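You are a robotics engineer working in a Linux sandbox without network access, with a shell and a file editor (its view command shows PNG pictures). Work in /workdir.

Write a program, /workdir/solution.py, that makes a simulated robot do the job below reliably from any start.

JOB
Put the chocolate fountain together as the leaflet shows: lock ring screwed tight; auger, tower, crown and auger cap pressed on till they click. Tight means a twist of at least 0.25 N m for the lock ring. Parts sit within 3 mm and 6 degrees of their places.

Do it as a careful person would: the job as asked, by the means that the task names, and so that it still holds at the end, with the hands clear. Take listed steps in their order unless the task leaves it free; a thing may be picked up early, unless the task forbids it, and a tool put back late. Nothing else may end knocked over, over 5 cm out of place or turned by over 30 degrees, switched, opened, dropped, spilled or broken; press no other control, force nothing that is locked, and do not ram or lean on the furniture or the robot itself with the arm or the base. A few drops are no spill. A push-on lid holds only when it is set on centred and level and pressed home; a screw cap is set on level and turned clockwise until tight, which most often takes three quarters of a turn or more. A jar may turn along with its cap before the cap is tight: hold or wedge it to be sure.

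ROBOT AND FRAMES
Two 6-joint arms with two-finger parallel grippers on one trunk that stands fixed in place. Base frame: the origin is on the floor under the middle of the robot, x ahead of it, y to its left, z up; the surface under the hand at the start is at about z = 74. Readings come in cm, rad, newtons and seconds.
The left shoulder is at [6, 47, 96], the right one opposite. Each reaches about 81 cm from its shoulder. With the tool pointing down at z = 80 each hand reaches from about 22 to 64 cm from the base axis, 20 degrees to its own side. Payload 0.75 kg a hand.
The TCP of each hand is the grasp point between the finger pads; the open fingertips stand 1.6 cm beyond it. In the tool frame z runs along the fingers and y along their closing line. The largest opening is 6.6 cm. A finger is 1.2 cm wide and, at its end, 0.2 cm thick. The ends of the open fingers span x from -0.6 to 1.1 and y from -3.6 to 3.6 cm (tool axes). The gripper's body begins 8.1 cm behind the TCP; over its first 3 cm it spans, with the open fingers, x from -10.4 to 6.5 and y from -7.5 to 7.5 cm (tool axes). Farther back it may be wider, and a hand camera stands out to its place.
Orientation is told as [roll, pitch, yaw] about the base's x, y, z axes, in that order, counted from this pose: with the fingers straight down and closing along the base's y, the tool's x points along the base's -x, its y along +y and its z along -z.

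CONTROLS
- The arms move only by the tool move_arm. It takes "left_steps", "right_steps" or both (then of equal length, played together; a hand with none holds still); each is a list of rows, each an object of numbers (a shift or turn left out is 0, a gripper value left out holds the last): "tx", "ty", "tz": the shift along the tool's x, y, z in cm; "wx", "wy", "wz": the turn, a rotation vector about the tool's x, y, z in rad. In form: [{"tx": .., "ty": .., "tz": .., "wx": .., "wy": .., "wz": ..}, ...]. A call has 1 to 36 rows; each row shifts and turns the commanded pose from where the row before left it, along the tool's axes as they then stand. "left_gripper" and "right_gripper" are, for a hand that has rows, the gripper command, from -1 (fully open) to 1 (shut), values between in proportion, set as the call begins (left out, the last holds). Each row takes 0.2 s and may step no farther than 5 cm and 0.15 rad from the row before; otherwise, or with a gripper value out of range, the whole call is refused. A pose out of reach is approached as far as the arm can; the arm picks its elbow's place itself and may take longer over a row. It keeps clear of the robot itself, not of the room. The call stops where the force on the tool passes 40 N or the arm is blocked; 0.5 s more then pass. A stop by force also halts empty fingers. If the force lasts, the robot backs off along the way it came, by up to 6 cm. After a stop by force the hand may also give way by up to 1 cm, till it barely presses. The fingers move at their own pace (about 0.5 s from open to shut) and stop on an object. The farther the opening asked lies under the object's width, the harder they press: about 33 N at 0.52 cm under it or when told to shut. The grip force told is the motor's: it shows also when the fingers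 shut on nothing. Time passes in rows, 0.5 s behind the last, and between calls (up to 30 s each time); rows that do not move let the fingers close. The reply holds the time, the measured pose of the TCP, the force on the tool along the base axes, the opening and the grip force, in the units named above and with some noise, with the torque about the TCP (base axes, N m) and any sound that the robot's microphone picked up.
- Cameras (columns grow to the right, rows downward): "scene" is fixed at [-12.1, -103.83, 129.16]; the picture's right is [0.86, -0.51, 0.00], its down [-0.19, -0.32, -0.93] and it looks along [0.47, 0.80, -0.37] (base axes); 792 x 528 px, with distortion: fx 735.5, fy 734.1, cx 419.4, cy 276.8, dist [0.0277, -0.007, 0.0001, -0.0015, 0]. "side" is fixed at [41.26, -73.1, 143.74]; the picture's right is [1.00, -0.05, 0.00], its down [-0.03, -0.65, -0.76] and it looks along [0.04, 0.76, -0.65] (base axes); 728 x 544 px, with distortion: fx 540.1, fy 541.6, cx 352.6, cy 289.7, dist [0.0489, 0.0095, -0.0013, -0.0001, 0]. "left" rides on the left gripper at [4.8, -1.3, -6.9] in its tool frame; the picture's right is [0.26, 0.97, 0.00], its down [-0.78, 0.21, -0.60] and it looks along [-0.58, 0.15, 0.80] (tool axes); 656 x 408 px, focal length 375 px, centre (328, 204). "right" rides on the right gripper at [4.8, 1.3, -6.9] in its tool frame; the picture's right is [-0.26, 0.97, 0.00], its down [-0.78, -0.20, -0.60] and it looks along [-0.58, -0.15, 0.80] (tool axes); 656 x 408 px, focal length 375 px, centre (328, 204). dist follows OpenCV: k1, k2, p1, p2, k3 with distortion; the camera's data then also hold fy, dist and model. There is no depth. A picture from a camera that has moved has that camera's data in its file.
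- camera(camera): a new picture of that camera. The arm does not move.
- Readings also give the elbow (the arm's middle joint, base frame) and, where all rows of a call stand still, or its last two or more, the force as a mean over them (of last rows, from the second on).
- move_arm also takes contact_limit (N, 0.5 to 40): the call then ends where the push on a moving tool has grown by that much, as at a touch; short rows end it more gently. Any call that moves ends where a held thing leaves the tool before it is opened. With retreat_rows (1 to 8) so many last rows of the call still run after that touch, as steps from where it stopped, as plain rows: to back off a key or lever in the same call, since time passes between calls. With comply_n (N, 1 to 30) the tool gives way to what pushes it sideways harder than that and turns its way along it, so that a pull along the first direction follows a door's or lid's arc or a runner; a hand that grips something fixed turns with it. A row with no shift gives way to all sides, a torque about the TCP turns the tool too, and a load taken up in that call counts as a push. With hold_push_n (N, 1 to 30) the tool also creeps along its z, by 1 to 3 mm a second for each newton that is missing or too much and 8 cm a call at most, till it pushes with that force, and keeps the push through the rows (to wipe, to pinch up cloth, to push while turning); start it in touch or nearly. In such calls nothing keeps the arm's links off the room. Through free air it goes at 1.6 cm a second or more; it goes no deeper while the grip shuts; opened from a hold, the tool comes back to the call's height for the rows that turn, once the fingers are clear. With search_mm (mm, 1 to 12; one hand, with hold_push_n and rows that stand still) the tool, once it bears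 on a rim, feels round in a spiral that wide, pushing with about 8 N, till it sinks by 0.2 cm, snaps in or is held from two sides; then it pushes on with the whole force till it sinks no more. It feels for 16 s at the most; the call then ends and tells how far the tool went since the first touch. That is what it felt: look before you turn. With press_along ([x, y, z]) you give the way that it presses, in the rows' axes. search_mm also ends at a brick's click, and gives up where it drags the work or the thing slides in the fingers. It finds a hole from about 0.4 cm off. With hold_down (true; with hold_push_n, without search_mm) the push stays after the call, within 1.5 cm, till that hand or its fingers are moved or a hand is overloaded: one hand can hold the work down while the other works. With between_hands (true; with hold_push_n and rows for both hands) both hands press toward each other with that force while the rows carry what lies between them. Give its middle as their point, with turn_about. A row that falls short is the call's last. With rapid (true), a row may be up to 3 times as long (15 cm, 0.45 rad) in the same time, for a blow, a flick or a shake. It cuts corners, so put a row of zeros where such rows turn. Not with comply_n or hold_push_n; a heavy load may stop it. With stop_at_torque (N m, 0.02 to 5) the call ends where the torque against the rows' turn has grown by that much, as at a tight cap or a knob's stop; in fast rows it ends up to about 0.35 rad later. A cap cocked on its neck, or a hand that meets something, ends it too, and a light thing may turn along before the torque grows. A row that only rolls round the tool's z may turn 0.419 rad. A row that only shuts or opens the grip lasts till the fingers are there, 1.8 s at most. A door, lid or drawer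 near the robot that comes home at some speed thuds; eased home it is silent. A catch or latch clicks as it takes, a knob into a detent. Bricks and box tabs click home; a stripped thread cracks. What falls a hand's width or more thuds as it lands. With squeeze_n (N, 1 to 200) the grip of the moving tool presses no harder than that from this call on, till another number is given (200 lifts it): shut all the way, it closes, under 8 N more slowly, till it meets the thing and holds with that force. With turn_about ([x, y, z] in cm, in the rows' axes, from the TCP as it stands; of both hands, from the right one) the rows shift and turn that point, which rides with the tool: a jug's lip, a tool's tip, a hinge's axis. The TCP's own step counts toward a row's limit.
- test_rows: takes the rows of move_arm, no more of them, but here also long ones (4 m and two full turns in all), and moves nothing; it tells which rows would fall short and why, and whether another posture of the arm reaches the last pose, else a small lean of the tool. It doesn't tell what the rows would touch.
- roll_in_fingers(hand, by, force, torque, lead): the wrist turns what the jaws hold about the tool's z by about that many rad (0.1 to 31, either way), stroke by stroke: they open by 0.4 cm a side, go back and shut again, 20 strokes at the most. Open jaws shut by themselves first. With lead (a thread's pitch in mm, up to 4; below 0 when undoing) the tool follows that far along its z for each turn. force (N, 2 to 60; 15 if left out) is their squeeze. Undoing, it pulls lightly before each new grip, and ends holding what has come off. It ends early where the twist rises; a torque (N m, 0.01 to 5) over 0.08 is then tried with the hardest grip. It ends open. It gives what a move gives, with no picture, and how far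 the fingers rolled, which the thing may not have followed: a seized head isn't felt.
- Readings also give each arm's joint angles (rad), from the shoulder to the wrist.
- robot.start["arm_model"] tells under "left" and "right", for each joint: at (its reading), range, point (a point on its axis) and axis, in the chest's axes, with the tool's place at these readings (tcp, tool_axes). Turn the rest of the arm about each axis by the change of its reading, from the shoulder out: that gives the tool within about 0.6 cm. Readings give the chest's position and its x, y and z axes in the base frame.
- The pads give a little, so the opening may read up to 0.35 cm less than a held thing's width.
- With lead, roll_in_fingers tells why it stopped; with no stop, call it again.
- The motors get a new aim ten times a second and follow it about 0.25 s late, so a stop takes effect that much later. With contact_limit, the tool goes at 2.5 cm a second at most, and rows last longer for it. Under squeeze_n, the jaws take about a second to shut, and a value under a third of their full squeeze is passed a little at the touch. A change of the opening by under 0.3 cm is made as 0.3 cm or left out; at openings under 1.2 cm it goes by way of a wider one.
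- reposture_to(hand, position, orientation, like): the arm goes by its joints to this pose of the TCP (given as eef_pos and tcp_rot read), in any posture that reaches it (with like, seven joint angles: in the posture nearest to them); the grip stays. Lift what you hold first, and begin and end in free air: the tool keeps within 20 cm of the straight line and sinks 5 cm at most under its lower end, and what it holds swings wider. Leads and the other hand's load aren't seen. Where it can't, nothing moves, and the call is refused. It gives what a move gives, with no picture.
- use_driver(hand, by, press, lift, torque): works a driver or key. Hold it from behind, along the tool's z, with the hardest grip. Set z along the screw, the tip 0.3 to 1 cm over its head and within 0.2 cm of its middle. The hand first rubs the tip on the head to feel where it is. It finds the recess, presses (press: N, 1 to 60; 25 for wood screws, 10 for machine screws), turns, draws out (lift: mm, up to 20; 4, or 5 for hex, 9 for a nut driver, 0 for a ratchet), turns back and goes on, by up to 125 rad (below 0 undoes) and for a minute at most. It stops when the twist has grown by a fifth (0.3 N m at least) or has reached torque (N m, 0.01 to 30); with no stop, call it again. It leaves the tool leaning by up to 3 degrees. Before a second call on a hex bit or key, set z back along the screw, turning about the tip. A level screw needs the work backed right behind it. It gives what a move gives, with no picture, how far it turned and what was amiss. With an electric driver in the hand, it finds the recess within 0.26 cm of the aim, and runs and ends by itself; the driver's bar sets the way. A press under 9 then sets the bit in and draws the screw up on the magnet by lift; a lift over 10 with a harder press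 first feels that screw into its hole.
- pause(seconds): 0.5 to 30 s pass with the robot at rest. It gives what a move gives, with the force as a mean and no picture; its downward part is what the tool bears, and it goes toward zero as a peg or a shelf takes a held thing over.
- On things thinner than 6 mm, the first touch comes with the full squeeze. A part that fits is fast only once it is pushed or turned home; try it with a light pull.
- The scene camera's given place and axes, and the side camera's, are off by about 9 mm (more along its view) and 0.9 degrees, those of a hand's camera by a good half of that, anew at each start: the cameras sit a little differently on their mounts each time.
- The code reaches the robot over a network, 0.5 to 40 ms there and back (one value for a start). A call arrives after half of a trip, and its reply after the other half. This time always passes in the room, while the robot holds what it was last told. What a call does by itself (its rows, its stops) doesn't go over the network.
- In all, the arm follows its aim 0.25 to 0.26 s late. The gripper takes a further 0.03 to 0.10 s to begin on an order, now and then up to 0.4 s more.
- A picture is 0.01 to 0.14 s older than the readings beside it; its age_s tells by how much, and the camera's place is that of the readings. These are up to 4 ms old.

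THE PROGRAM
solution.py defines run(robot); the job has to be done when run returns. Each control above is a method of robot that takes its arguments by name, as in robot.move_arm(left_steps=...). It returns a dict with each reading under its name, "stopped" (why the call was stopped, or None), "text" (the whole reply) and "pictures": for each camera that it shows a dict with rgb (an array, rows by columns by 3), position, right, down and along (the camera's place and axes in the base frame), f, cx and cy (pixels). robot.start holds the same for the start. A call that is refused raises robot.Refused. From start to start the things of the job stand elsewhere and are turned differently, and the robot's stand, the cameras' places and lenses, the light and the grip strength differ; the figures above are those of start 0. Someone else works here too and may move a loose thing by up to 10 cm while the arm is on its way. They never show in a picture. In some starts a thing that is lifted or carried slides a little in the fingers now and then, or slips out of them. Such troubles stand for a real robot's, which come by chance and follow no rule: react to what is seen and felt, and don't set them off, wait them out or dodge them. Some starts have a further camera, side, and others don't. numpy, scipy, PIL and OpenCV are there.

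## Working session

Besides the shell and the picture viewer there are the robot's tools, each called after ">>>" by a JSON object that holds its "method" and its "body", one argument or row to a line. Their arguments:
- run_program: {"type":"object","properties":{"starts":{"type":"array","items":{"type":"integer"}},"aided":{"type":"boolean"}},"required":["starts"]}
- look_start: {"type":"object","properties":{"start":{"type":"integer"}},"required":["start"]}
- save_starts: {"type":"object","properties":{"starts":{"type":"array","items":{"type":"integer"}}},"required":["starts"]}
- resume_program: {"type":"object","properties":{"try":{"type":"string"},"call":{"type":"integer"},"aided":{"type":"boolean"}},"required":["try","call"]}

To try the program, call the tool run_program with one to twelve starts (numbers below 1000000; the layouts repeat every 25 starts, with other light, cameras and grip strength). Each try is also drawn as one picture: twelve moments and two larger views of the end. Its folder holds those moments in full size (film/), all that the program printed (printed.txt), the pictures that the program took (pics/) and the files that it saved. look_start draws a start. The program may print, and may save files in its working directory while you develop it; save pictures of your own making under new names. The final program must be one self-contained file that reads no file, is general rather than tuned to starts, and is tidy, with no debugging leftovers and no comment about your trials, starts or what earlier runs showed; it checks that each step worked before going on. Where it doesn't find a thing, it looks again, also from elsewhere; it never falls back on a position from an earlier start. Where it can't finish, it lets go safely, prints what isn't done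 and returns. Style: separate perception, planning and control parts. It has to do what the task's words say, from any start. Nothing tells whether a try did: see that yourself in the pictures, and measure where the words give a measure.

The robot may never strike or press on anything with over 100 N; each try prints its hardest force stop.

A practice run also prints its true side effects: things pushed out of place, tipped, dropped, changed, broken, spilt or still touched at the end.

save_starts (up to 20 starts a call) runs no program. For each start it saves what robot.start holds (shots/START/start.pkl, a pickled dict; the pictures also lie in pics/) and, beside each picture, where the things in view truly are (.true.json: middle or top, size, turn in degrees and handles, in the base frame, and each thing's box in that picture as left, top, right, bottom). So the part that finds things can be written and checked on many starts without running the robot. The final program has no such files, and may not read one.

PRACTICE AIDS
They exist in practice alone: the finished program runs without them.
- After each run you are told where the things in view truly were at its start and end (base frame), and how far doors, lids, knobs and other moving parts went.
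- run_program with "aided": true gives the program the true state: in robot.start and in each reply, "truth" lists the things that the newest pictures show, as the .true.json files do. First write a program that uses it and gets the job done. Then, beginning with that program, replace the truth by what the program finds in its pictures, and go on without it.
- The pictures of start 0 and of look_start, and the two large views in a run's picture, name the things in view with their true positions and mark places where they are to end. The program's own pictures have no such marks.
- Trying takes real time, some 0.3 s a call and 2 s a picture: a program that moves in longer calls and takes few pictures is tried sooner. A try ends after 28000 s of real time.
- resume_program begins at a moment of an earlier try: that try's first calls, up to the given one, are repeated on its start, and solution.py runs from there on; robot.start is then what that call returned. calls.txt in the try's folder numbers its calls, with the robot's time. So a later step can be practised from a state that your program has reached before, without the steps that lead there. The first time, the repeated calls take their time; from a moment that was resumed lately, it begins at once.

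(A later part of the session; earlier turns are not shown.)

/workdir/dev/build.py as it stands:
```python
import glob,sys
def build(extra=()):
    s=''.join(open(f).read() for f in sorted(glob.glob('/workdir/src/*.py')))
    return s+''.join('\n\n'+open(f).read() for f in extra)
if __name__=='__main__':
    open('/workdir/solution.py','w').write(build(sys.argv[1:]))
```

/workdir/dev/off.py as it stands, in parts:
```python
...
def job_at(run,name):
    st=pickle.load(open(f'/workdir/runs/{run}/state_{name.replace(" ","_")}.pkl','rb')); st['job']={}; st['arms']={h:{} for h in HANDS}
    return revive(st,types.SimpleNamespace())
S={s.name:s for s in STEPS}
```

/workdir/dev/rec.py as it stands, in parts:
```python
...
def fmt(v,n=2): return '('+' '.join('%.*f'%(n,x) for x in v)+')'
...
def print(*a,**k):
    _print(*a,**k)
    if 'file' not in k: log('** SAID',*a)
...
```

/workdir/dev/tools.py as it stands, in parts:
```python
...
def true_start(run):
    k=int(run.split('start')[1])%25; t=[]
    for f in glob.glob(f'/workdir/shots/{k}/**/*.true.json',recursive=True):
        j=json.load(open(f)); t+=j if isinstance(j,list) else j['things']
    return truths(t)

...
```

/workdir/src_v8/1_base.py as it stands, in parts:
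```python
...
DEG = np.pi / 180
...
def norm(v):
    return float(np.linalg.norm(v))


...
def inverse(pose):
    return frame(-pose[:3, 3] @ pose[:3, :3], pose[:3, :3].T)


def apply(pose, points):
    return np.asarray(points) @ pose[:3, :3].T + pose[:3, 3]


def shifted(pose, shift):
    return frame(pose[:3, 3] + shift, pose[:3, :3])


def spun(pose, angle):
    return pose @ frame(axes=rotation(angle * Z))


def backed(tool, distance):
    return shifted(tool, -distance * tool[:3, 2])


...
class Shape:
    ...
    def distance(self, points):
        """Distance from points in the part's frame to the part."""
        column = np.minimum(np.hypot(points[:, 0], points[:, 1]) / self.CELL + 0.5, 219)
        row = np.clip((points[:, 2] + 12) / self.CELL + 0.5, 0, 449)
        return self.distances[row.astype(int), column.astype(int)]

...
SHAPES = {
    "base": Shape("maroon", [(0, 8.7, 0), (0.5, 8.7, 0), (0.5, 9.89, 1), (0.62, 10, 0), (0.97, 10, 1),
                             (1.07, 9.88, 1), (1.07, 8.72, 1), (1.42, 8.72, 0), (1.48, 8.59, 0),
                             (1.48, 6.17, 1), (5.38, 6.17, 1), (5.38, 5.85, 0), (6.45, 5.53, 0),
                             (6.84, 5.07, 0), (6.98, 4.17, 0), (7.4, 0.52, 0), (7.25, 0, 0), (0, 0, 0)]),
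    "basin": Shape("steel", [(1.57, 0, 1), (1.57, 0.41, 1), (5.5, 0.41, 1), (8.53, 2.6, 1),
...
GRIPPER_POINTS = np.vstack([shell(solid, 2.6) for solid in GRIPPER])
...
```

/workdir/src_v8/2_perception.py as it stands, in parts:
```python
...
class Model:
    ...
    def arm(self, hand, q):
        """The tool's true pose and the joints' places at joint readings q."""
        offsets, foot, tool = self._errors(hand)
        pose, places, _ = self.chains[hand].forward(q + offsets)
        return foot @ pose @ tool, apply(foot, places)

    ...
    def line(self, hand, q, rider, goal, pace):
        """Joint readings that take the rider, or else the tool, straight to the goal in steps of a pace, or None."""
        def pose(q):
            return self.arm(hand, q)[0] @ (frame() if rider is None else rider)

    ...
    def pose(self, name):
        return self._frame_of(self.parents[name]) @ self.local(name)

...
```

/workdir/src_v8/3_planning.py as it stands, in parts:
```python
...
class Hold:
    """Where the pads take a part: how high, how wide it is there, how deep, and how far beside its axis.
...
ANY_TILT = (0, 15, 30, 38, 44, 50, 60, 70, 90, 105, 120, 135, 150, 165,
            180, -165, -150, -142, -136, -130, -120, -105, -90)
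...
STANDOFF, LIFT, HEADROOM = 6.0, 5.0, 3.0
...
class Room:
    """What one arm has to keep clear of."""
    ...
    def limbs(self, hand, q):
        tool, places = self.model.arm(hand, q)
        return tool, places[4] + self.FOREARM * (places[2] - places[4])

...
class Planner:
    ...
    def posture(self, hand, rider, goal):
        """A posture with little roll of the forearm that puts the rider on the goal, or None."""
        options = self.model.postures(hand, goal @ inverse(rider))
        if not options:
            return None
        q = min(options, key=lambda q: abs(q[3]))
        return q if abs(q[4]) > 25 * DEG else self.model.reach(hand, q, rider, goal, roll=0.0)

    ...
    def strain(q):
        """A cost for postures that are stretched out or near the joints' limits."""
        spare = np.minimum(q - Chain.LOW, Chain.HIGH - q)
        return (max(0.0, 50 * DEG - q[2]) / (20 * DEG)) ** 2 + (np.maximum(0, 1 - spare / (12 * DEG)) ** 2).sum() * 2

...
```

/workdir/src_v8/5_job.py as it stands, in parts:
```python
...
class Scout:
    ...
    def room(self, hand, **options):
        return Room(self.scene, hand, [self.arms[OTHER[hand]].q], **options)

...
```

>>> {"method": "run_program", "body": {
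  "starts": [18,19,20],
  "aided": true
}}

```text
start 18: the program ran to its end; ended at 633 s after 563 calls; force stops 0; side effects: none; picture: runs/047_start18/film.png
truly, at the start (base frame, cm): fountain base middle [53.0, 9.7, 79.0], turned 29.0 degrees; fountain basin middle [41.3, 38.0, 76.0], turned -93.0 degrees; sealing ring middle [59.2, 24.5, 74.4], turned 93.0 degrees; large tier middle [42.0, -13.4, 75.8], turned 108.0 degrees; medium tier middle [62.6, -7.4, 75.5], turned 90.0 degrees; small tier middle [35.3, -29.3, 75.3], turned 167.0 degrees; lock ring middle [36.2, 8.4, 74.7], turned -67.0 degrees; auger middle [60.0, 49.1, 82.8], turned 101.0 degrees; fountain tower middle [64.7, -23.1, 76.2], turned 87.0 degrees; fountain crown middle [56.9, -18.7, 75.3], turned -1.0 degrees; auger cap middle [47.5, 50.4, 74.9], turned -109.0 degrees; basket slat middle [48.5, -50.3, 76.4], turned 0.0 degrees; basket slat middle [48.5, -47.1, 76.4], turned 0.0 degrees; basket slat middle [48.5, -43.9, 76.4], turned 0.0 degrees; slat block middle [48.5, -45.5, 74.9], turned -90.0 degrees; basket slat middle [48.5, -40.7, 76.4], turned 0.0 degrees
truly, at the end (base frame, cm): fountain base middle [52.9, 9.7, 79.0], turned 28.0 degrees; fountain basin middle [52.9, 9.8, 82.2], turned -110.0 degrees; sealing ring middle [52.9, 9.7, 81.0], turned 119.0 degrees; large tier middle [53.0, 9.6, 86.5], turned 128.0 degrees; medium tier middle [46.3, -21.6, 75.5], turned 122.0 degrees; small tier middle [35.3, -29.3, 75.3], turned 167.0 degrees; lock ring middle [52.9, 9.7, 82.1], turned -78.0 degrees; auger middle [52.9, 9.7, 90.9], turned 59.0 degrees; fountain tower middle [52.9, 9.7, 89.6], turned -98.0 degrees; fountain crown middle [56.9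, -18.7, 75.3], turned -1.0 degrees; auger cap middle [47.5, 50.4, 74.9], turned -109.0 degrees; basket slat middle [48.5, -40.7, 76.4], turned 0.0 degrees; basket slat middle [48.5, -43.9, 76.4], turned 0.0 degrees; basket slat middle [48.5, -47.1, 76.4], turned 0.0 degrees; basket slat middle [48.5, -50.3, 76.4], turned 0.0 degrees; slat block middle [48.5, -45.5, 74.9], turned -90.0 degrees
medium tier: the medium tier sits awkwardly in the fingers
medium tier: the medium tier sits awkwardly in the fingers
medium tier: the medium tier sits awkwardly in the fingers
medium tier: the medium tier sits awkwardly in the fingers
medium tier: the medium tier sits awkwardly in the fingers
Not put on: medium tier, small tier, crown, auger cap

start 19: the program ran to its end; ended at 408 s after 360 calls; force stops 0; side effects: none; picture: runs/047_start19/film.png
truly, at the start (base frame, cm): fountain base middle [53.8, 7.2, 79.0], turned 103.0 degrees; fountain basin middle [36.5, 44.7, 76.0], turned 104.0 degrees; sealing ring middle [51.6, 24.9, 74.4], turned -144.0 degrees; large tier middle [35.2, -4.9, 75.8], turned 95.0 degrees; medium tier middle [50.3, -15.9, 75.5], turned -76.0 degrees; small tier middle [35.9, -21.2, 75.3], turned 157.0 degrees; lock ring middle [36.0, 9.2, 74.7], turned -71.0 degrees; auger middle [54.0, 41.4, 82.8], turned 104.0 degrees; fountain tower middle [69.7, -19.8, 76.2], turned -25.0 degrees; fountain crown middle [41.4, -36.9, 75.3], turned 178.0 degrees; auger cap middle [28.9, 17.1, 74.9], turned -71.0 degrees; auger block middle [54.0, 41.4, 74.9], turned -76.0 degrees; fountain leaflet middle [75.6, 14.3, 87.3], turned -93.0 degrees
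truly, at the end (base frame, cm): fountain base middle [53.7, 7.2, 79.0], turned 102.0 degrees; fountain basin middle [53.7, 7.3, 82.2], turned 70.0 degrees; sealing ring middle [53.7, 7.2, 81.0], turned -153.0 degrees; large tier middle [35.2, -4.9, 75.8], turned 95.0 degrees; medium tier middle [50.3, -15.9, 75.5], turned -76.0 degrees; small tier middle [35.9, -21.2, 75.3], turned 157.0 degrees; lock ring middle [53.7, 7.2, 82.1], turned -73.0 degrees; auger middle [53.7, 7.2, 90.9], turned 64.0 degrees; fountain tower middle [69.7, -19.8, 76.2], turned -25.0 degrees; fountain crown middle [41.4, -36.9, 75.3], turned 178.0 degrees; auger cap middle [28.9, 17.1, 74.9], turned -71.0 degrees; basket slat middle [43.5, -45.7, 76.4], turned 0.0 degrees; basket slat middle [43.5, -48.9, 76.4], turned 0.0 degrees; basket slat middle [43.5, -52.1, 76.4], turned 0.0 degrees; slat block middle [43.5, -50.5, 74.9], turned -90.0 degrees; basket slat middle [43.5, -55.3, 76.4], turned 0.0 degrees
tower: the tower is out of reach
tower: the tower is out of reach
tower: the tower is out of reach
tower: the tower is out of reach
tower: the tower is out of reach
Not put on: tower, large tier, medium tier, small tier, crown, auger cap

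start 20: the program ran to its end; ended at 678 s after 620 calls; force stops 0; side effects: none; picture: runs/047_start20/film.png
truly, at the start (base frame, cm): fountain base middle [48.8, 12.1, 79.0], turned -83.0 degrees; fountain basin middle [38.9, 32.4, 76.0], turned 89.0 degrees; sealing ring middle [66.3, 36.2, 74.4], turned -19.0 degrees; large tier middle [36.0, -6.6, 75.8], turned 100.0 degrees; medium tier middle [54.4, -5.7, 75.5], turned -11.0 degrees; small tier middle [30.5, -22.7, 75.3], turned 4.0 degrees; lock ring middle [46.0, 52.4, 74.7], turned 155.0 degrees; auger middle [58.7, 44.6, 82.8], turned 107.0 degrees; fountain tower middle [49.8, -23.6, 76.2], turned 79.0 degrees; fountain crown middle [33.4, 7.1, 75.3], turned -62.0 degrees; auger cap middle [28.4, 45.4, 74.9], turned -1.0 degrees; auger block middle [58.7, 44.6, 74.9], turned -73.0 degrees
truly, at the end (base frame, cm): fountain base middle [48.7, 12.1, 79.0], turned -83.0 degrees; fountain basin middle [48.6, 12.2, 82.2], turned 63.0 degrees; sealing ring middle [48.7, 12.2, 81.0], turned -86.0 degrees; large tier middle [48.7, 12.1, 86.5], turned 64.0 degrees; medium tier middle [48.7, 12.2, 90.2], turned -5.0 degrees; small tier middle [42.4, -29.8, 75.3], turned 142.0 degrees; lock ring middle [48.7, 12.1, 82.1], turned 88.0 degrees; auger middle [48.7, 12.1, 90.9], turned 64.0 degrees; fountain tower middle [48.7, 12.1, 89.6], turned -121.0 degrees; fountain crown middle [33.4, 7.1, 75.3], turned -62.0 degrees; auger cap middle [28.4, 45.4, 74.9], turned -1.0 degrees; basket slat middle [43.5, -40.7, 76.4], turned 0.0 degrees; basket slat middle [43.5, -43.9, 76.4], turned 0.0 degrees; basket slat middle [43.5, -47.1, 76.4], turned 0.0 degrees; basket slat middle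 [43.5, -50.3, 76.4], turned 0.0 degrees; slat block middle [43.5, -45.5, 74.9], turned -90.0 degrees
small tier: the small tier sits awkwardly in the fingers
small tier: the small tier sits awkwardly in the fingers
small tier: the small tier sits awkwardly in the fingers
small tier: the small tier sits awkwardly in the fingers
small tier: the small tier sits awkwardly in the fingers
Not put on: small tier, crown, auger cap
```

```bash
cd /workdir/runs; for s in 18 19 20; do echo == $s; grep -h "took\|LIFTED\|SAID\|CUT OFF" 047_start$s/log.txt | cut -c1-170 | tail -n +9; done
```

```text
== 18
    LIFTED auger planned tilt 60 axis (-0.84 -0.01 -0.53) plan (-0.87 0.00 -0.50) tilt now 57.7 shift (-0.32 0.15 0.60)
    took right tilt -90 cost 4.2
    LIFTED tower planned tilt -90 axis (1.00 0.01 0.00) plan (1.00 0.00 -0.00) tilt now 90.1 shift (-0.02 -0.02 -0.29)
    took left tilt 55 cost 0.5
    LIFTED large tier planned tilt 55 axis (-0.82 -0.01 -0.57) plan (-0.82 0.00 -0.57) tilt now 55.4 shift (0.07 0.06 -0.06)
    took right tilt 38 cost 0.2
    LIFTED medium tier planned tilt 38 axis (-0.62 0.01 -0.78) plan (-0.62 0.00 -0.79) tilt now 38.7 shift (0.13 -0.04 0.02)
** SAID medium tier: the medium tier sits awkwardly in the fingers
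    took right tilt 44 cost 0.0
    LIFTED medium tier planned tilt 44 axis (-0.70 0.01 -0.72) plan (-0.69 0.00 -0.72) tilt now 44.3 shift (0.19 -0.04 -0.08)
** SAID medium tier: the medium tier sits awkwardly in the fingers
    took right tilt 0 cost 0.0
    LIFTED medium tier planned tilt 0 axis (0.00 0.01 -1.00) plan (0.00 0.00 -1.00) tilt now 0.2 shift (-0.06 -0.01 -0.10)
** SAID medium tier: the medium tier sits awkwardly in the fingers
    took right tilt 15 cost 0.0
    LIFTED medium tier planned tilt 15 axis (-0.25 0.00 -0.97) plan (-0.26 0.00 -0.97) tilt now 14.7 shift (-0.00 0.00 0.04)
** SAID medium tier: the medium tier sits awkwardly in the fingers
    took right tilt 30 cost 0.0
    LIFTED medium tier planned tilt 30 axis (-0.50 -0.00 -0.86) plan (-0.50 0.00 -0.87) tilt now 30.3 shift (0.07 0.01 0.09)
** SAID medium tier: the medium tier sits awkwardly in the fingers
** SAID Not put on: medium tier, small tier, crown, auger cap
== 19
    LIFTED auger planned tilt 90 axis (-1.00 -0.00 0.00) plan (-1.00 0.00 -0.00) tilt now 90.0 shift (-0.26 -0.02 0.02)
** SAID tower: the tower is out of reach
** SAID tower: the tower is out of reach
** SAID tower: the tower is out of reach
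** SAID tower: the tower is out of reach
** SAID tower: the tower is out of reach
** SAID Not put on: tower, large tier, medium tier, small tier, crown, auger cap
== 20
    LIFTED auger planned tilt 75 axis (-0.97 0.00 -0.24) plan (-0.97 0.00 -0.26) tilt now 76.3 shift (-0.03 -0.08 -0.18)
    took right tilt 65 cost 0.6
    LIFTED tower planned tilt 65 axis (-0.91 -0.01 -0.42) plan (-0.91 0.00 -0.42) tilt now 65.4 shift (-0.03 0.06 -0.06)
    took right tilt 60 cost 1.1
    LIFTED large tier planned tilt 60 axis (-0.87 -0.00 -0.50) plan (-0.87 0.00 -0.50) tilt now 60.1 shift (0.03 -0.01 0.03)
    took right tilt 55 cost 1.4
    LIFTED medium tier planned tilt 55 axis (-0.82 0.01 -0.57) plan (-0.82 0.00 -0.57) tilt now 55.4 shift (0.07 -0.06 0.10)
    took right tilt 0 cost 0.0
    LIFTED small tier planned tilt 0 axis (-0.00 0.00 -1.00) plan (0.00 0.00 -1.00) tilt now 0.1 shift (0.01 0.01 -0.02)
** SAID small tier: the small tier sits awkwardly in the fingers
    took right tilt 15 cost 0.0
    LIFTED small tier planned tilt 15 axis (-0.26 -0.00 -0.97) plan (-0.26 0.00 -0.97) tilt now 14.8 shift (-0.00 0.01 -0.03)
** SAID small tier: the small tier sits awkwardly in the fingers
    took right tilt 44 cost 0.0
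    LIFTED small tier planned tilt 44 axis (-0.70 0.01 -0.72) plan (-0.69 0.00 -0.72) tilt now 44.1 shift (0.07 -0.01 -0.05)
** SAID small tier: the small tier sits awkwardly in the fingers
    took right tilt 38 cost 0.0
    LIFTED small tier planned tilt 38 axis (-0.62 0.01 -0.78) plan (-0.62 0.00 -0.79) tilt now 38.5 shift (0.08 -0.01 -0.01)
** SAID small tier: the small tier sits awkwardly in the fingers
    took right tilt 30 cost 0.0
    LIFTED small tier planned tilt 30 axis (-0.50 -0.00 -0.87) plan (-0.50 0.00 -0.87) tilt now 30.0 shift (0.06 0.01 0.01)
** SAID small tier: the small tier sits awkwardly in the fingers
** SAID Not put on: small tier, crown, auger cap
```

```bash
cd /workdir/dev; cat tools.py resume.py drop.py; ls /workdir/runs/047_start19
```

```text
import sys; sys.path.insert(0,'/workdir/dev')
from build import build
exec(compile(build(),'/workdir/dev/_sol.py','exec')); open('/workdir/dev/_sol.py','w').write(build())
import pickle,time
np.set_printoptions(linewidth=200,suppress=True,precision=2)
TN={'fountain base':'base','fountain basin':'basin','fountain tower':'tower','fountain crown':'crown','auger block':'block'}
def truths(truth):
    w={}
    for t in truth:
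        n=TN.get(t['name'],t['name'])
        if n in SHAPES:
            y,ti=np.radians([t['yaw'],t['tilt']]); a=np.array([np.cos(y)*np.sin(ti),np.sin(y)*np.sin(ti),np.cos(ti)])
            w[n]=frame(np.array(t['centre'])-a*t['size'][2]/2,rotation_onto(Z,a))
    return w
def rpose(r,h): return frame(r[h+'_eef_pos'],Rotation.from_euler('xyz',r[h+'_tcp_rot']).as_matrix()@DOWNWARD)
def rq(chains,r): return {h:chains[h].refined(np.delete(r[h+'_joint angles'],2),rpose(r,h)) for h in HANDS}
def overlay(scene,view,rgb,scale=1):
    im=cv2.resize(np.ascontiguousarray(rgb[...,::-1]),None,fx=scale,fy=scale,interpolation=cv2.INTER_CUBIC); free=scene.unblocked(view)
    m=cv2.resize(np.uint8(~free),None,fx=scale,fy=scale,interpolation=0)>0; im[m]=im[m]*[1,.8,.8]+[0,0,25]
    for n in scene.model.parents:
        if n=='block': continue
        pts=next(scene.tracer(view,n,free)(scene.model.sight(view.hand,n)[0]))[1]
        for u,v in pixels(pts): cv2.circle(im,(int(round((u+.5)*scale-.5)),int(round((v+.5)*scale-.5))),1 if scale>1 else 0,(255,0,255),-1)
    return im[::-1,::-1].copy()
def grid(ims,cols,out='/workdir/dev/v.png',scale=1):
    ims=[cv2.resize(i,None,fx=scale,fy=scale,interpolation=cv2.INTER_AREA) for i in ims]
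    while len(ims)%cols: ims.append(ims[0]*0)
    cv2.imwrite(out,np.vstack([np.hstack(ims[i:i+cols]) for i in range(0,len(ims),cols)]))
def classes(rgb):
    c=Image(rgb).colours; im=np.zeros_like(rgb)+np.uint8([90,0,90])
    for k,col in(('steel',(200,200,200)),('black',(0,0,0)),('table',(0,160,0)),('maroon',(0,0,120)),('gold',(0,200,255)),('red',(0,0,255))): im[c[k]]=col
    return im[::-1,::-1].copy()
import glob,json,os
def load(run):
    L=pickle.load(open(f'/workdir/runs/{run}/log.pkl','rb'))
    files=sorted(glob.glob(f'/workdir/runs/{run}/pics/*.png'),key=lambda f:int(os.path.basename(f).split('_')[0]))
    first=[f for f in files if os.path.basename(f).startswith('000_')]; files=[f for f in files if f not in first]
    files=files[len(files)-sum(n=='camera' and not isinstance(r,str) for n,k,r in L):]
    for name,kw,r in L:
        if name=='start':
            for c,p in r.get('pictures',{}).items():
                if c in HANDS: p['file']=f'/workdir/runs/{run}/pics/000_{c}.png'
        if name=='camera' and not isinstance(r,str) and files: r['pictures'][kw['camera']]['file']=files.pop(0)
    return L
def rgb_of(p): return cv2.imread(p['file'])[...,::-1].copy()
class Replay:
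    """serves the recorded replies in order"""
    class Refused(Exception): pass
    class End(BaseException): pass
    def __init__(s,run,until=10**9):
        s.L=load(run); s.i=0; s.p=-1; s.until=until; s.start=s.fill(s.L[0][2])
    def fill(s,r):
        r=dict(r); r['pictures']={c:dict(p,rgb=rgb_of(p)) if 'file' in p else p for c,p in r.get('pictures',{}).items()}; return r
    def __getattr__(s,name):
        def g(**kw):
            s.i+=1
            if s.i>=len(s.L) or s.i>s.until: raise s.End()
            n,k,r=s.L[s.i]
            if n!=name: print('replay differs at',s.i,n,name); raise s.End()
            if isinstance(r,str): raise s.Refused(r)
            s.p+=name=='camera'
            return s.fill(r)
        return g
def true_start(run):
    k=int(run.split('start')[1])%25; t=[]
    for f in glob.glob(f'/workdir/shots/{k}/**/*.true.json',recursive=True):
        j=json.load(open(f)); t+=j if isinstance(j,list) else j['things']
    return truths(t)

class Run:
    """model snapshots and pictures of a run"""
    def __init__(s,run):
        s.L=load(run); s.cams=[r for n,k,r in s.L if n=='camera']; s.snaps={x['p']:x for x in pickle.load(open(f'/workdir/runs/{run}/models.pkl','rb'))}
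        s.chains={h:Chain(h,s.L[0][2]) for h in HANDS}
    def scene(s,p):
        import copy
        sc=Scene(s.chains); vars(sc.model).update(copy.deepcopy(s.snaps[p]['model'])); sc.doubtful=set(s.snaps[p]['doubtful']); sc.fixed=s.snaps[p].get('fixed',[]); sc.model.covariance=sc.model.covariance.astype(float)
        sc.report=lambda v,n,f: print(f'{n}:{f.quality:.2f}/{f.count}',end=' '); return sc
    def rgb(s,p): return rgb_of(s.cams[p]['pictures'][s.snaps[p]['hand']])
    def view(s,p): x=s.snaps[p]; return View(x['hand'],Image(s.rgb(p)),x['joints'],x['widths'])
    def truth(s,p): return truths(s.cams[p].get('truth',[]))
def crop(sc,view,rgb,point,half,scale):
    u,v=pixels(apply(inverse(sc.model.camera(view.hand)),point)); u,v=int(655-u),int(407-v); im=np.pad(overlay(sc,view,rgb,scale),((600,600),(600,600),(0,0)))
    raw=np.pad(cv2.resize(np.ascontiguousarray(rgb[::-1,::-1,::-1]),None,fx=scale,fy=scale,interpolation=cv2.INTER_CUBIC),((600,600),(600,600),(0,0)))
    f=lambda a: a[600+(v-half[1])*scale:600+(v+half[1])*scale,600+(u-half[0])*scale:600+(u+half[0])*scale]
    return f(raw),f(im)
def scatter(x,y,c,title,size=250):
    im=np.full((size,size,3),255,np.uint8); lx,hx,ly,hy=min(x.min(),0),max(x.max(),0),min(y.min(),0),max(y.max(),0)
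    f=lambda a,b:(int(10+(a-lx)/(hx-lx+1e-9)*(size-20)),int(size-10-(b-ly)/(hy-ly+1e-9)*(size-40)))
    cv2.line(im,f(lx,0),f(hx,0),(200,200,200)); cv2.line(im,f(0,ly),f(0,hy),(200,200,200))
    for a,b,k in zip(x,y,c): cv2.circle(im,f(a,b),2,(0,0,255) if k>.1 else (255,0,0) if k<-.1 else (120,120,120),-1)
    cv2.putText(im,f'{title} x{lx:.1f}..{hx:.1f} y{ly:.2f}..{hy:.2f}',(2,14),0,.42,(0,0,0)); return im
class StateRun(Run):
    """pictures of a run with the model as it was at the start of a step"""
    def __init__(s,run,step):
        s.L=load(run); s.chains={h:Chain(h,s.L[0][2]) for h in HANDS}; s.cams=[]; s.snaps={}; last=s.L[0][2]
        st=pickle.load(open(f'/workdir/runs/{run}/state_{step.replace(" ","_")}.pkl','rb'))
        for n,k,r in s.L:
            if isinstance(r,str): continue
            if n=='camera':
                s.snaps[len(s.cams)]=dict(hand=k['camera'],joints=rq(s.chains,last),widths={h:last[h+'_width'] for h in HANDS},model=st['model'],doubtful=st['scene']['doubtful'],fixed=st['scene']['fixed']); s.cams.append(r)
            else: last=r
import sys,pickle,base64,zlib,re
from build import build
run,name=sys.argv[1:3]; b=open(f'/workdir/runs/{run}/state_{name.replace(" ","_")}.pkl','rb').read(); t=pickle.loads(b)['reply']['t']
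s=build(['/workdir/dev/rec.py']+sys.argv[3:])+f'\nrestore({base64.b64encode(zlib.compress(b))!r},{name!r})\n'
open('/workdir/solution.py','w').write(s)
print(t,[l for l in open(f'/workdir/runs/{run}/calls.txt') if abs(float(re.findall(r'[\d.]+(?= s)',l)[0])-t)<.6] if 0 else '')
for l in open(f'/workdir/runs/{run}/calls.txt'):
    m=re.search(r'(\d+\.\d+)',l)
    if m and abs(float(m.group(1))-t)<0.9: print(l.rstrip()[:100])
# dev only: lets a part fall, turned by an angle
import os
def dropper(name,angle,height,spot=None):
    f=Job.lift; done=[]
    def lift(s,n):
        f(s,n)
        if n!=name or done: return
        done.append(1); m=s.model; h=s.grasp.hand; rider=m.local(n); room=s.scout.room(h); best=[]
        p=np.r_[spot if spot is not None else m.pose(n)[:2,3],TABLE+height]
        for a,yaw in itertools.product(range(angle,0,-10),range(0,360,15)):
            if best and yaw==0: break
            for spin in range(0,360,15):
                q=s.planner.posture(h,rider,spun(frame(p,rotation(yaw*DEG*Z)@rotation(a*DEG*Y)),spin*DEG))
                if q is not None and room.clearance(q,s.arm.width)>1: best.append((s.planner.strain(q)+.1*q[3]**2+5*m.arm(h,q)[0][2,1]**2,q))
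        log('** DROP options',len(best),a+10)
        for _,q in sorted(best,key=lambda b:b[0])[:10]:
            if s.scout.visit(h,q): break
        s.arm.grip(OPENING); s.arm.send([],rest=5); s.arm.dropped=True; s.rig.view(h)
        log('\n** DROPPED',[ (t['centre'],t['tilt'],t['yaw']) for t in NOW.get('truth',[]) if TN.get(t['name'],t['name'])==n])
        s.scout.feel()
    Job.lift=lift
    g=Planner.blame
    Planner.blame=lambda s,gr: g(s,gr)+(0 if done else 3*abs(gr.tilt-.8))
SGN=[1]
def inverter(name,stages=2):
    f=Job.mount; done=[]
    def mount(s,step):
        if step.name==name and not done:
            done.append(1); SGN[0]=-1
            try:
                for k in range(stages):
                    s.locate(name)
                    s.take(step,[g for g in s.planner.shifts(step) if g.tilt>(0.75,2.0)[k]]); s.lift(name); s.put_down(name); s.scene.doubtful.add(name)
                    s.rig.view(s.grasp.hand); log('\n** LAID',[ (t['centre'],t['tilt'],t['yaw']) for t in NOW.get('truth',[]) if TN.get(t['name'],t['name'])==name])
            finally: SGN[0]=1
            s.scene.lose(name)
        f(s,step)
    Job.mount=mount
def lost(name):
    f=revive
    def g(st,robot):
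        now=robot.start; job=f(st,robot); job.rig.note(now)
        for h,a in job.arms.items(): a.aim=job.rig.poses[h]
        job.scene.lose(name); return job
    globals()['revive']=g
def only(name):
    f=Job.accomplish
    Job.accomplish=lambda s,action,step,*a: f(s,action,step,*a) if step.name==name else False
def wrench_test(forces,step_deg=2):
    st=STEPS[2]
    def w(arm,rider,goal):
        job=NOW['job']; m=job.model; room=job.scout.room(arm.hand)
        for f in forces:
            rider,goal=m.local(st.name),job.centred(st.name); z0=arm.pose[2,3]
            arm.push(f,rider[:3,3]); start=arm.q; P0=arm.pose; out=['%.2f'%arm.rig.reply[arm.hand+'_wrist_torque'][2]]
            for angle in range(step_deg,6*step_deg+1,step_deg):
                q=m.reach(arm.hand,start,rider,spun(goal,-angle*DEG))
                arm.send([arm.aim_for(q,None,arm.lead(q,f,rider[:3,3]))]); r=arm.rig.reply
                out.append('%.2f/%.2f(%.0f,%.0fN)'%(arm.twist,r[arm.hand+'_wrist_torque'][2],-difference(arm.pose,P0)[5]/DEG,r[arm.hand+'_contact_force'][2]))
                if r[arm.hand+'_wrist_torque'][2]>.8: break
            dz=arm.pose[2,3]-z0
            arm.blend(arm.aim_for(arm.q) + (arm.chain.refined(arm.q, arm.aim) - arm.q) * [0, 0, 0, 0, 0, 0.5], 3)
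            job.check(st); log('** W',f,*out,'dz %.2f'%dz,true_rel(st.name)[-26:])
            job.regrip(st.name,room,False,0)
        return 1
    Arm.wrench=w
    wrap(Job,'screw',before=lambda s,*a: NOW.update(job=s))
calls.txt
film
film.png
log.pkl
log.txt
models.pkl
pics
printed.txt
solution.py
state_auger.pkl
state_basin.pkl
state_end.pkl
state_lock_ring.pkl
state_ready.pkl
state_sealing_ring.pkl
state_tower.pkl
```

```bash
cd /workdir; sed -n 258,275p src/5_job.py; grep -n "^class Terrain" -A95 src/2_perception.py; grep -v "^  #" runs/047_start19/log.txt | tail -32 | cut -c1-200; cat dev/g5.py | head -30
```

```text
    def ways_to_take(self, step):
        """The grasps for a part. Where it is hemmed in or far off, any that can shift it will do."""
        grasps = self.planner.grasps(step)
        if not grasps:
            self.scout.look_past(step.name)
            grasps = self.planner.grasps(step) or self.planner.shifts(step)
        if not grasps:
            self.scene.terrain.clear_around(apply(self.model.pose(step.name), SHAPES[step.name].inside), 10, 4)
            grasps = self.planner.grasps(step) or self.planner.shifts(step)
        return grasps

    def take(self, step, grasps):
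        """Closes a hand on the part by the best of some grasps."""
        name, model = step.name, self.model
        self.reach_for(step, grasps)
        closed = self.arm.grip(step.shut)
        if not closed or not self.arm.holds(step.grip) or self.arm.width > self.grasp.hold.width + 0.6:
396:class Terrain:
397-    """Upper bounds on the height of whatever else stands about, carved out by sights of bare table."""
398-
399-    CORNER, CELLS, LEVELS = np.array([-10.0, -80.0, TABLE]), (105, 160), 50
400-    DECK_EDGE, DECK_HEIGHT, NEAR_EDGE = 21.5, 9.5, 28
401-
402-    def __init__(self):
403-        self.cells = np.moveaxis(np.indices(self.CELLS), 0, 2) + self.CORNER[:2]
404-        self.heights = np.full(self.CELLS, float(self.LEVELS))
405-        x, y = np.moveaxis(self.cells, 2, 0)
406-        self.heights[(x < self.NEAR_EDGE) & (abs(y) < 61)] = 0
407-        self.deck = (x < self.DECK_EDGE) * self.DECK_HEIGHT
408-        self.field = None
409-
410-    def carve(self, camera, bare):
411-        bare = cv2.erode(bare.astype(np.uint8), np.ones((3, 3), np.uint8)) > 0
412-        for level in (0, 1, 2, 3, 4, 5, 6, 8, 10, 13, 16, 20, 24):
413-            higher = self.heights > level
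414-            points = apply(inverse(camera), np.c_[self.cells[higher], np.full(higher.sum(), TABLE + level)])
415-            free = lookup(bare, pixels(points)) & (points[:, 2] > 1)
416-            self.heights[higher] = np.where(free, level, self.heights[higher])
417-        self.field = None
418-
419-    def clear_around(self, points, reach=3, height=0):
420-        """Takes it that nothing within a reach of some points stands higher than a height."""
421-        near = cKDTree(points[:, :2]).query(self.cells, distance_upper_bound=reach)[0] < reach
422-        self.heights[near], self.field = np.minimum(self.heights[near], height), None
423-
424-    def distance(self, points):
425-        if self.field is None:
426-            heights = self.heights.copy()
427-            for i in range(1, len(heights)):  # the leaflet leans away from the robot
428-                heights[i] = np.minimum(heights[i], heights[i - 1] + 2.5)
429-            heights = np.maximum(grey_opening(grey_closing(heights, 4), 3), self.deck)
430-            self.field = distance_transform_edt(np.arange(1, self.LEVELS + 1) > heights[..., None])
431-        index = np.clip(np.round(points - self.CORNER), 0, np.array(self.field.shape) - 1).astype(int)
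432-        return self.field[tuple(index.T)]
433-
434-
435-@dataclass
436-class View:
437-    """A hand camera's picture with the readings that go with it."""
438-    hand: str
439-    image: Image
440-    joints: dict
441-    widths: dict
442-
443-
444-def spread_of(shift, turn):
445-    return np.diag(np.r_[np.broadcast_to(shift, 3), np.broadcast_to(turn, 3)] ** 2.0)
446-
447-
448-def spacing_for(name, pose):
449-    """How far apart to sample a part's edges at a pose in the camera's frame."""
450-    return max(norm(apply(pose, SHAPES[name].middle)), 6) * (3 + SHAPES[name].radius / 2) / FOCAL
451-
452-
453-# How the parts that can do so lie on their sides: the lean of the axis in degrees, and the height of the middle.
454-ON_SIDE = {"tower": [(96, 2.2)], "auger": [(90, 0.95)], "crown": [(63, 2.2), (90, 2.68)], "auger cap": [(90, 1.21)],
455-           "sealing ring": [(90, 2.27)], "lock ring": [(90, 2.46)]}
456-RINGS = ("sealing ring", "lock ring")  # whichever side faces up, or toward the robot, counts as the top
457-TUMBLERS = ("crown", "auger cap", *RINGS)
458-
459-
460-def resting_poses(name, toppled):
461-    """The ways in which a part may lie on the table, at the table's origin: as laid out, or after a fall."""
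462-    shape = SHAPES[name]
463-    standing, turned_over = [frame(Z * TABLE)], [frame(Z * TABLE) @ shape.end_for_end] * (name not in RINGS)
464-    yaws = np.radians(range(90, 270, 12) if name in RINGS else range(0, 360, 10 if shape.height > 10 else 30))
465-    on_side = [frame(Z * (TABLE + height), rotation(yaw * Z) @ rotation(lean * DEG * Y)) @ frame(-shape.middle)
466-               for lean, height in ON_SIDE.get(name, ()) for yaw in yaws]
467-    if name in ("tower", "auger"):
468-        return on_side + standing * (name == "tower" and toppled)
469-    return standing + (on_side + turned_over) * (toppled and name in TUMBLERS)
470-
471-
472-class Scene:
473-    """Keeps the model and the terrain up to date from pictures."""
474-
475-    GOOD, SURE = 0.55, 0.72
476-
477-    def __init__(self, chains):
478-        self.model, self.terrain = Model(chains), Terrain()
479-        self.doubtful, self.fallen, self.fixed = set(), set(), []
480-
481-    def trusted(self):
482-        """The parts whose places are not in doubt."""
483-        return [name for name, parent in self.model.parents.items() if not {name, parent} & self.doubtful]
484-
485-    def robot_solids(self, hand, width):
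486-        tool, places = self.model.arm(hand, self.model.joints[hand])
487-        forearm = frame(places[4], rotation_onto(Z, unit(places[2] - places[4])))
488-        return ([apply(tool, solid) for solid in fingers(width) + GRIPPER]
489-                + [apply(forearm, slab((-3.2, 3.2), (-3.2, 3.2), (-2, 32)))])
490-
491-    def unblocked(self, view):
** FIXED auger (0.01 -0.03 -0.08 0.17 -0.01 0.00)  TRUE(0.0 0.0 8.6) tilt 0 yaw 64.0 baseyaw 102.0 t 351.9
== mount tower
== take tower
** SAID tower: the tower is out of reach
== free_hands tower
== mount tower
== find tower
tower spotted:0.85/215   #321 t=367.4 repo r0 (57.63 -24.65 90.86) F(10 4 -2) T0.03 w 6.61 0.1 head pan, tilt: [0.079, 1.07]
== take tower
** SAID tower: the tower is out of reach
== free_hands tower
== mount tower
== find tower
tower spotted:0.81/215   #331 t=377.8 repo r0 (57.48 -24.36 90.89) F(11 5 -0) T0.05 w 6.61 0.1 head pan, tilt: [0.079, 1.07]
== take tower
** SAID tower: the tower is out of reach
== free_hands tower
== mount tower
== find tower
tower spotted:0.84/215   #341 t=388.3 repo r0 (57.50 -24.39 90.94) F(10 5 -1) T-0.05 w 6.61 0.1 head pan, tilt: [0.079, 1.07]
== take tower
** SAID tower: the tower is out of reach
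== free_hands tower
== mount tower
== find tower
tower spotted:0.84/216   #351 t=398.9 repo r0 (57.65 -24.72 90.84) F(10 4 -1) T0.06 w 6.61 0.1 head pan, tilt: [0.079, 1.07]
== take tower
** SAID tower: the tower is out of reach
== free_hands tower
== withdraw tower
** SAID Not put on: tower, large tier, medium tier, small tier, crown, auger cap
cpu 94.65686459999999
from off import *
w=sys.stdout.write
job=job_at('026_start12','lock ring'); P=job.planner; m=job.model; step=S['lock ring']
for n in m.parents: w(f'{n} {fmt(m.pose(n)[:3,3],1)} {n in job.scene.doubtful}\n')
for hand in HANDS:
    room=Room(job.scene,hand)
    for tilt in (0,15,30,44,60):
        hold=step.holds[0]; grasp=hold.tool(tilt*DEG); out=[]
        for spin in np.arange(24)*15*DEG:
            q=P.posture(hand,inverse(grasp),spun(m.pose(step.name),spin))
            if q is None: continue
            tool=m.arm(hand,q)[0]; away=m.line(hand,q,None,backed(tool,STANDOFF),STANDOFF)
            pts=apply(tool,GRIPPER_POINTS); fore=room.limbs(hand,q)[1]
            out.append('%.0f:b%.1f t%.1f f%.1f%s'%(np.degrees(np.arctan2(-tool[1,0],-tool[0,0])),room.distance(pts),room.terrain.distance(pts).min(),room.distance(fore)-3.8,'' if away else 'X'))
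        w(f'{hand} {tilt} '+' | '.join(out)+'\n')
```

```bash
cd /workdir/dev; cat off.py; cat > h1.py <<'EOF'
from off import *
w=sys.stdout.write
job=job_at('047_start19','tower'); P=job.planner; m=job.model; step=S['tower']
w(f"{fmt(m.pose('tower')[:3,3],1)} axis {fmt(m.pose('tower')[:3,2])}\n")
hand='right'; room=Room(job.scene,hand); pose=m.pose('tower')
for hold in step.holds+(Hold(12,2.9,1.2),Hold(2,4.84,1.2)):
    for tilt in ANY_TILT+(-75,-60,-45,-30):
        grasp=hold.tool(tilt*DEG); out=[]
        for spin in np.arctan2(pose[2, 1], pose[2, 0]) + np.add.outer([0, 180], [0, -8, 8, -16, 16]).ravel() * DEG:
            q=P.posture(hand,inverse(grasp),spun(pose,spin))
            if q is None: continue
            tool=m.arm(hand,q)[0]
            if tool[2,2]>0: continue
            away=m.line(hand,q,None,backed(tool,STANDOFF),STANDOFF); lifted=m.line(hand, q, None, shifted(tool, Z * LIFT), LIFT)
            pts=apply(tool,GRIPPER_POINTS); fore=room.limbs(hand,q)[1]
            out.append('b%.1f t%.1f f%.1f s%.1f%s%s'%(room.distance(pts),room.terrain.distance(pts).min(),room.distance(fore)-3.8,P.strain(q),'' if away else 'X','' if lifted else 'L'))
        if out: w(f'{hold.height} {tilt} '+' | '.join(out)+'\n')
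EOF
python h1.py
```

```text
"""offline job from a saved state"""
import sys,io,pickle,types
from build import build
mod=types.ModuleType('sol'); sys.modules['sol']=mod; G=mod.__dict__; G.update(OFFLINE=1,sys=sys)
exec(compile(build(['/workdir/dev/rec.py']),'sol','exec'),G)
globals().update({k:v for k,v in G.items() if not k.startswith('__')})
def job_at(run,name):
    st=pickle.load(open(f'/workdir/runs/{run}/state_{name.replace(" ","_")}.pkl','rb')); st['job']={}; st['arms']={h:{} for h in HANDS}
    return revive(st,types.SimpleNamespace())
S={s.name:s for s in STEPS}
(63.5 -17.4 76.8) axis (0.90 -0.42 -0.10)
5.7 135 b0.0 t6.4 f11.1 s0.8
5.7 150 b0.0 t5.7 f7.1 s1.2
5.7 -150 b-1.7 t5.7 f6.5 s1.3
5.7 -142 b0.0 t6.3 f8.8 s0.8
5.7 -136 b0.2 t6.3 f10.3 s0.7
5.7 -130 b0.2 t6.4 f11.3 s0.7
5.7 -120 b1.1 t7.3 f12.0 s1.7
6.6 135 b0.0 t6.7 f10.6 s1.2
6.6 -142 b0.0 t6.2 f8.8 s1.1
6.6 -136 b0.0 t6.2 f10.4 s1.0
6.6 -130 b0.2 t6.7 f10.9 s1.2
2 120 b2.5 t6.5 f13.2 s1.9 | b2.5 t8.1 f12.9 s0.2
2 135 b2.5 t6.5 f11.5 s0.5 | b2.3 t7.1 f11.1 s0.1
2 150 b0.8 t5.7 f7.9 s0.7 | b0.6 t5.7 f7.5 s0.3
2 -150 b-0.8 t5.7 f7.0 s1.5 | b-1.1 t6.4 f7.3 s0.7 | b-1.4 t6.5 f6.9 s0.4
2 -142 b0.0 t5.7 f8.4 s1.3 | b0.0 t5.7 f9.4 s0.4 | b0.0 t6.7 f9.0 s0.1
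2 -136 b0.0 t5.7 f9.6 s1.6 | b0.0 t6.0 f10.9 s0.4 | b0.1 t6.7 f10.5 s0.0
2 -130 b0.9 t6.5 f12.0 s0.4 | b0.6 t7.1 f11.7 s0.0
2 -120 b2.5 t6.7 f13.1 s1.2 | b2.5 t7.6 f12.7 s0.1
2 -105 b2.7 t7.6 f13.7 s1.9
```

>>> {"method": "save_starts", "body": {
  "starts": [15,16,17,18,19,20,21,22,23,24]
}}

```text
shots/15: start.pkl, pics/000_scene.true.json, pics/000_right.true.json, pics/000_left.true.json, pics/000_side.true.json
shots/16: start.pkl, pics/000_scene.true.json, pics/000_right.true.json, pics/000_left.true.json, pics/000_side.true.json
shots/17: start.pkl, pics/000_scene.true.json, pics/000_right.true.json, pics/000_left.true.json, pics/000_side.true.json
shots/18: start.pkl, pics/000_scene.true.json, pics/000_right.true.json, pics/000_left.true.json, pics/000_side.true.json
shots/19: start.pkl, pics/000_scene.true.json, pics/000_right.true.json, pics/000_left.true.json, pics/000_side.true.json
shots/20: start.pkl, pics/000_scene.true.json, pics/000_right.true.json, pics/000_left.true.json, pics/000_side.true.json
shots/21: start.pkl, pics/000_scene.true.json, pics/000_right.true.json, pics/000_left.true.json, pics/000_side.true.json
shots/22: start.pkl, pics/000_scene.true.json, pics/000_right.true.json, pics/000_left.true.json, pics/000_side.true.json
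shots/23: start.pkl, pics/000_scene.true.json, pics/000_right.true.json, pics/000_left.true.json, pics/000_side.true.json
shots/24: start.pkl, pics/000_scene.true.json, pics/000_right.true.json, pics/000_left.true.json, pics/000_side.true.json
```

```bash
cd /workdir/dev; cat cover.py | head -40; cat ed.py; cat > h2.py <<'EOF'
from tools import *
A={}
for k in range(25):
    T=true_start(f'x_start{k}')
    for n,p in T.items(): A.setdefault(n,[]).append(apply(p,SHAPES[n].middle)[:2])
for n,v in A.items():
    v=np.array(v); dl=np.linalg.norm(v-[6,47],axis=1); dr=np.linalg.norm(v-[6,-47],axis=1)
    print(n,len(v),v.min(0),v.max(0),'max nearest',np.minimum(dl,dr).max().round(1),'L',dl.max().round(1),'R',dr.max().round(1))
print(np.array(A['base']).round(0).tolist())
EOF
python h2.py
```

```text
"""cover.py: grasp coverage on synthetic scenes"""
from off import *
import time
w=sys.stdout.write
job=job_at('024_start7','basin'); m=job.model; sc=job.scene; P=job.planner
m.state[:]=0; sc.terrain.heights[:]=0; sc.terrain.field=None
def scene(step,base):
    m.parents.clear(); m.place('base',None,frame([*base,TABLE]),np.zeros((6,6)))
    for s in STEPS[:STEPS.index(step)]: m.place(s.name,'base',m.pose(s.host)@frame(Z*s.seat),np.zeros((6,6)))
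names=sys.argv[1:] or list(S)
for n in names:
    step=S[n]; w(n+'\n')
    spots={'tower':[((x,y),yaw) for x,y in ((34,-20),(34,-40),(50,-30),(66,-30),(70,-36)) for yaw in range(0,360,45)]}.get(n,[((x,y),0) for x,y in ((29,8),(29,45),(33,58),(62,0),(67,0),(70,0),(70,20),(74,25),(72,45),(76,45),(79,45))])
    for base in ((34,10),(54,0)):
        scene(step,base); out=[]
        for (x,y),yaw in spots:
            pose=frame([x,y,TABLE+0.5*(n=='auger')]) if n!='tower' else shifted(resting_poses(n,False)[yaw//10],[x,y,0])
            if np.hypot(x-base[0],y-base[1])<11+SHAPES[n].radius: out.append('   .   '); continue
            m.place(n,None,pose,np.zeros((6,6))); g=P.grasps(step); k=' '
            if not g: g=P.shifts(step); k='*'
            out.append('%s%s%3.0f/%-2.0f'%(k,g[0].hand[0],np.degrees(g[0].tilt),g[0].cost) if g else ' NONE  ')
        w(f'  {base} '+' '.join(o+('\n           ' if n=='tower' and i%8==7 else '') for i,o in enumerate(out))+'\n'); sys.stdout.flush()
def sub(f,a,b):
    f={'B':'1_base','P':'2_perception','L':'3_planning','C':'4_control','J':'5_job'}.get(f,f); f=f if '/' in f else f'/workdir/src/{f}.py'
    s=open(f).read(); assert s.count(a)==1,(f,a,s.count(a)); open(f,'w').write(s.replace(a,b))
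def between(f,a,b,new):
    f={'B':'1_base','P':'2_perception','L':'3_planning','C':'4_control','J':'5_job'}.get(f,f); f=f if '/' in f else f'/workdir/src/{f}.py'
    s=open(f).read(); assert s.count(a)==1,(f,a,s.count(a)); i=s.index(a); j=s.index(b,i) if b else len(s); open(f,'w').write(s[:i]+new+s[j:])
base 25 [34.1 -1.8] [54.2 13.8] max nearest 66.1 L 68.6 R 73.6
basin 25 [35.6 21.1] [46.6 44.7] max nearest 46.7 L 46.7 R 96.6
sealing ring 25 [31.1  0.6] [71.8 58.2] max nearest 67.5 L 67.5 R 113.6
large tier 25 [ 30.8 -19.3] [42.   1.6] max nearest 53.7 L 70.9 R 56.4
medium tier 25 [ 49.9 -35.5] [66.8  6.7] max nearest 69.1 L 100.6 R 71.2
small tier 25 [ 30.5 -37.3] [ 68.7 -21.2] max nearest 66.4 L 95.5 R 66.4
lock ring 25 [31.   3.5] [72.8 53. ] max nearest 69.2 L 69.2 R 107.1
auger 25 [39.4 32.4] [64.6 55.2] max nearest 60.4 L 60.4 R 110.2
tower 25 [ 36.  -39.4] [ 70.3 -19.8] max nearest 69.3 L 104.6 R 69.3
crown 25 [ 30.7 -39. ] [72.3  7.4] max nearest 71.1 L 103.0 R 73.6
auger cap 25 [28.4 12. ] [66.5 52.6] max nearest 64.4 L 64.4 R 115.9
block 21 [39.4 32.4] [64.6 55.2] max nearest 60.4 L 60.4 R 110.2
[[46.0, 5.0], [35.0, 4.0], [51.0, 6.0], [46.0, 9.0], [38.0, 6.0], [38.0, 12.0], [47.0, 7.0], [42.0, 6.0], [52.0, 6.0], [37.0, 7.0], [35.0, 8.0], [53.0, 1.0], [44.0, 14.0], [42.0, 6.0], [41.0, 6.0], [54.0, -2.0], [51.0, 8.0], [34.0, 8.0], [53.0, 10.0], [54.0, 7.0], [49.0, 12.0], [53.0, 1.0], [39.0, 7.0], [47.0, 9.0], [35.0, 13.0]]
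```

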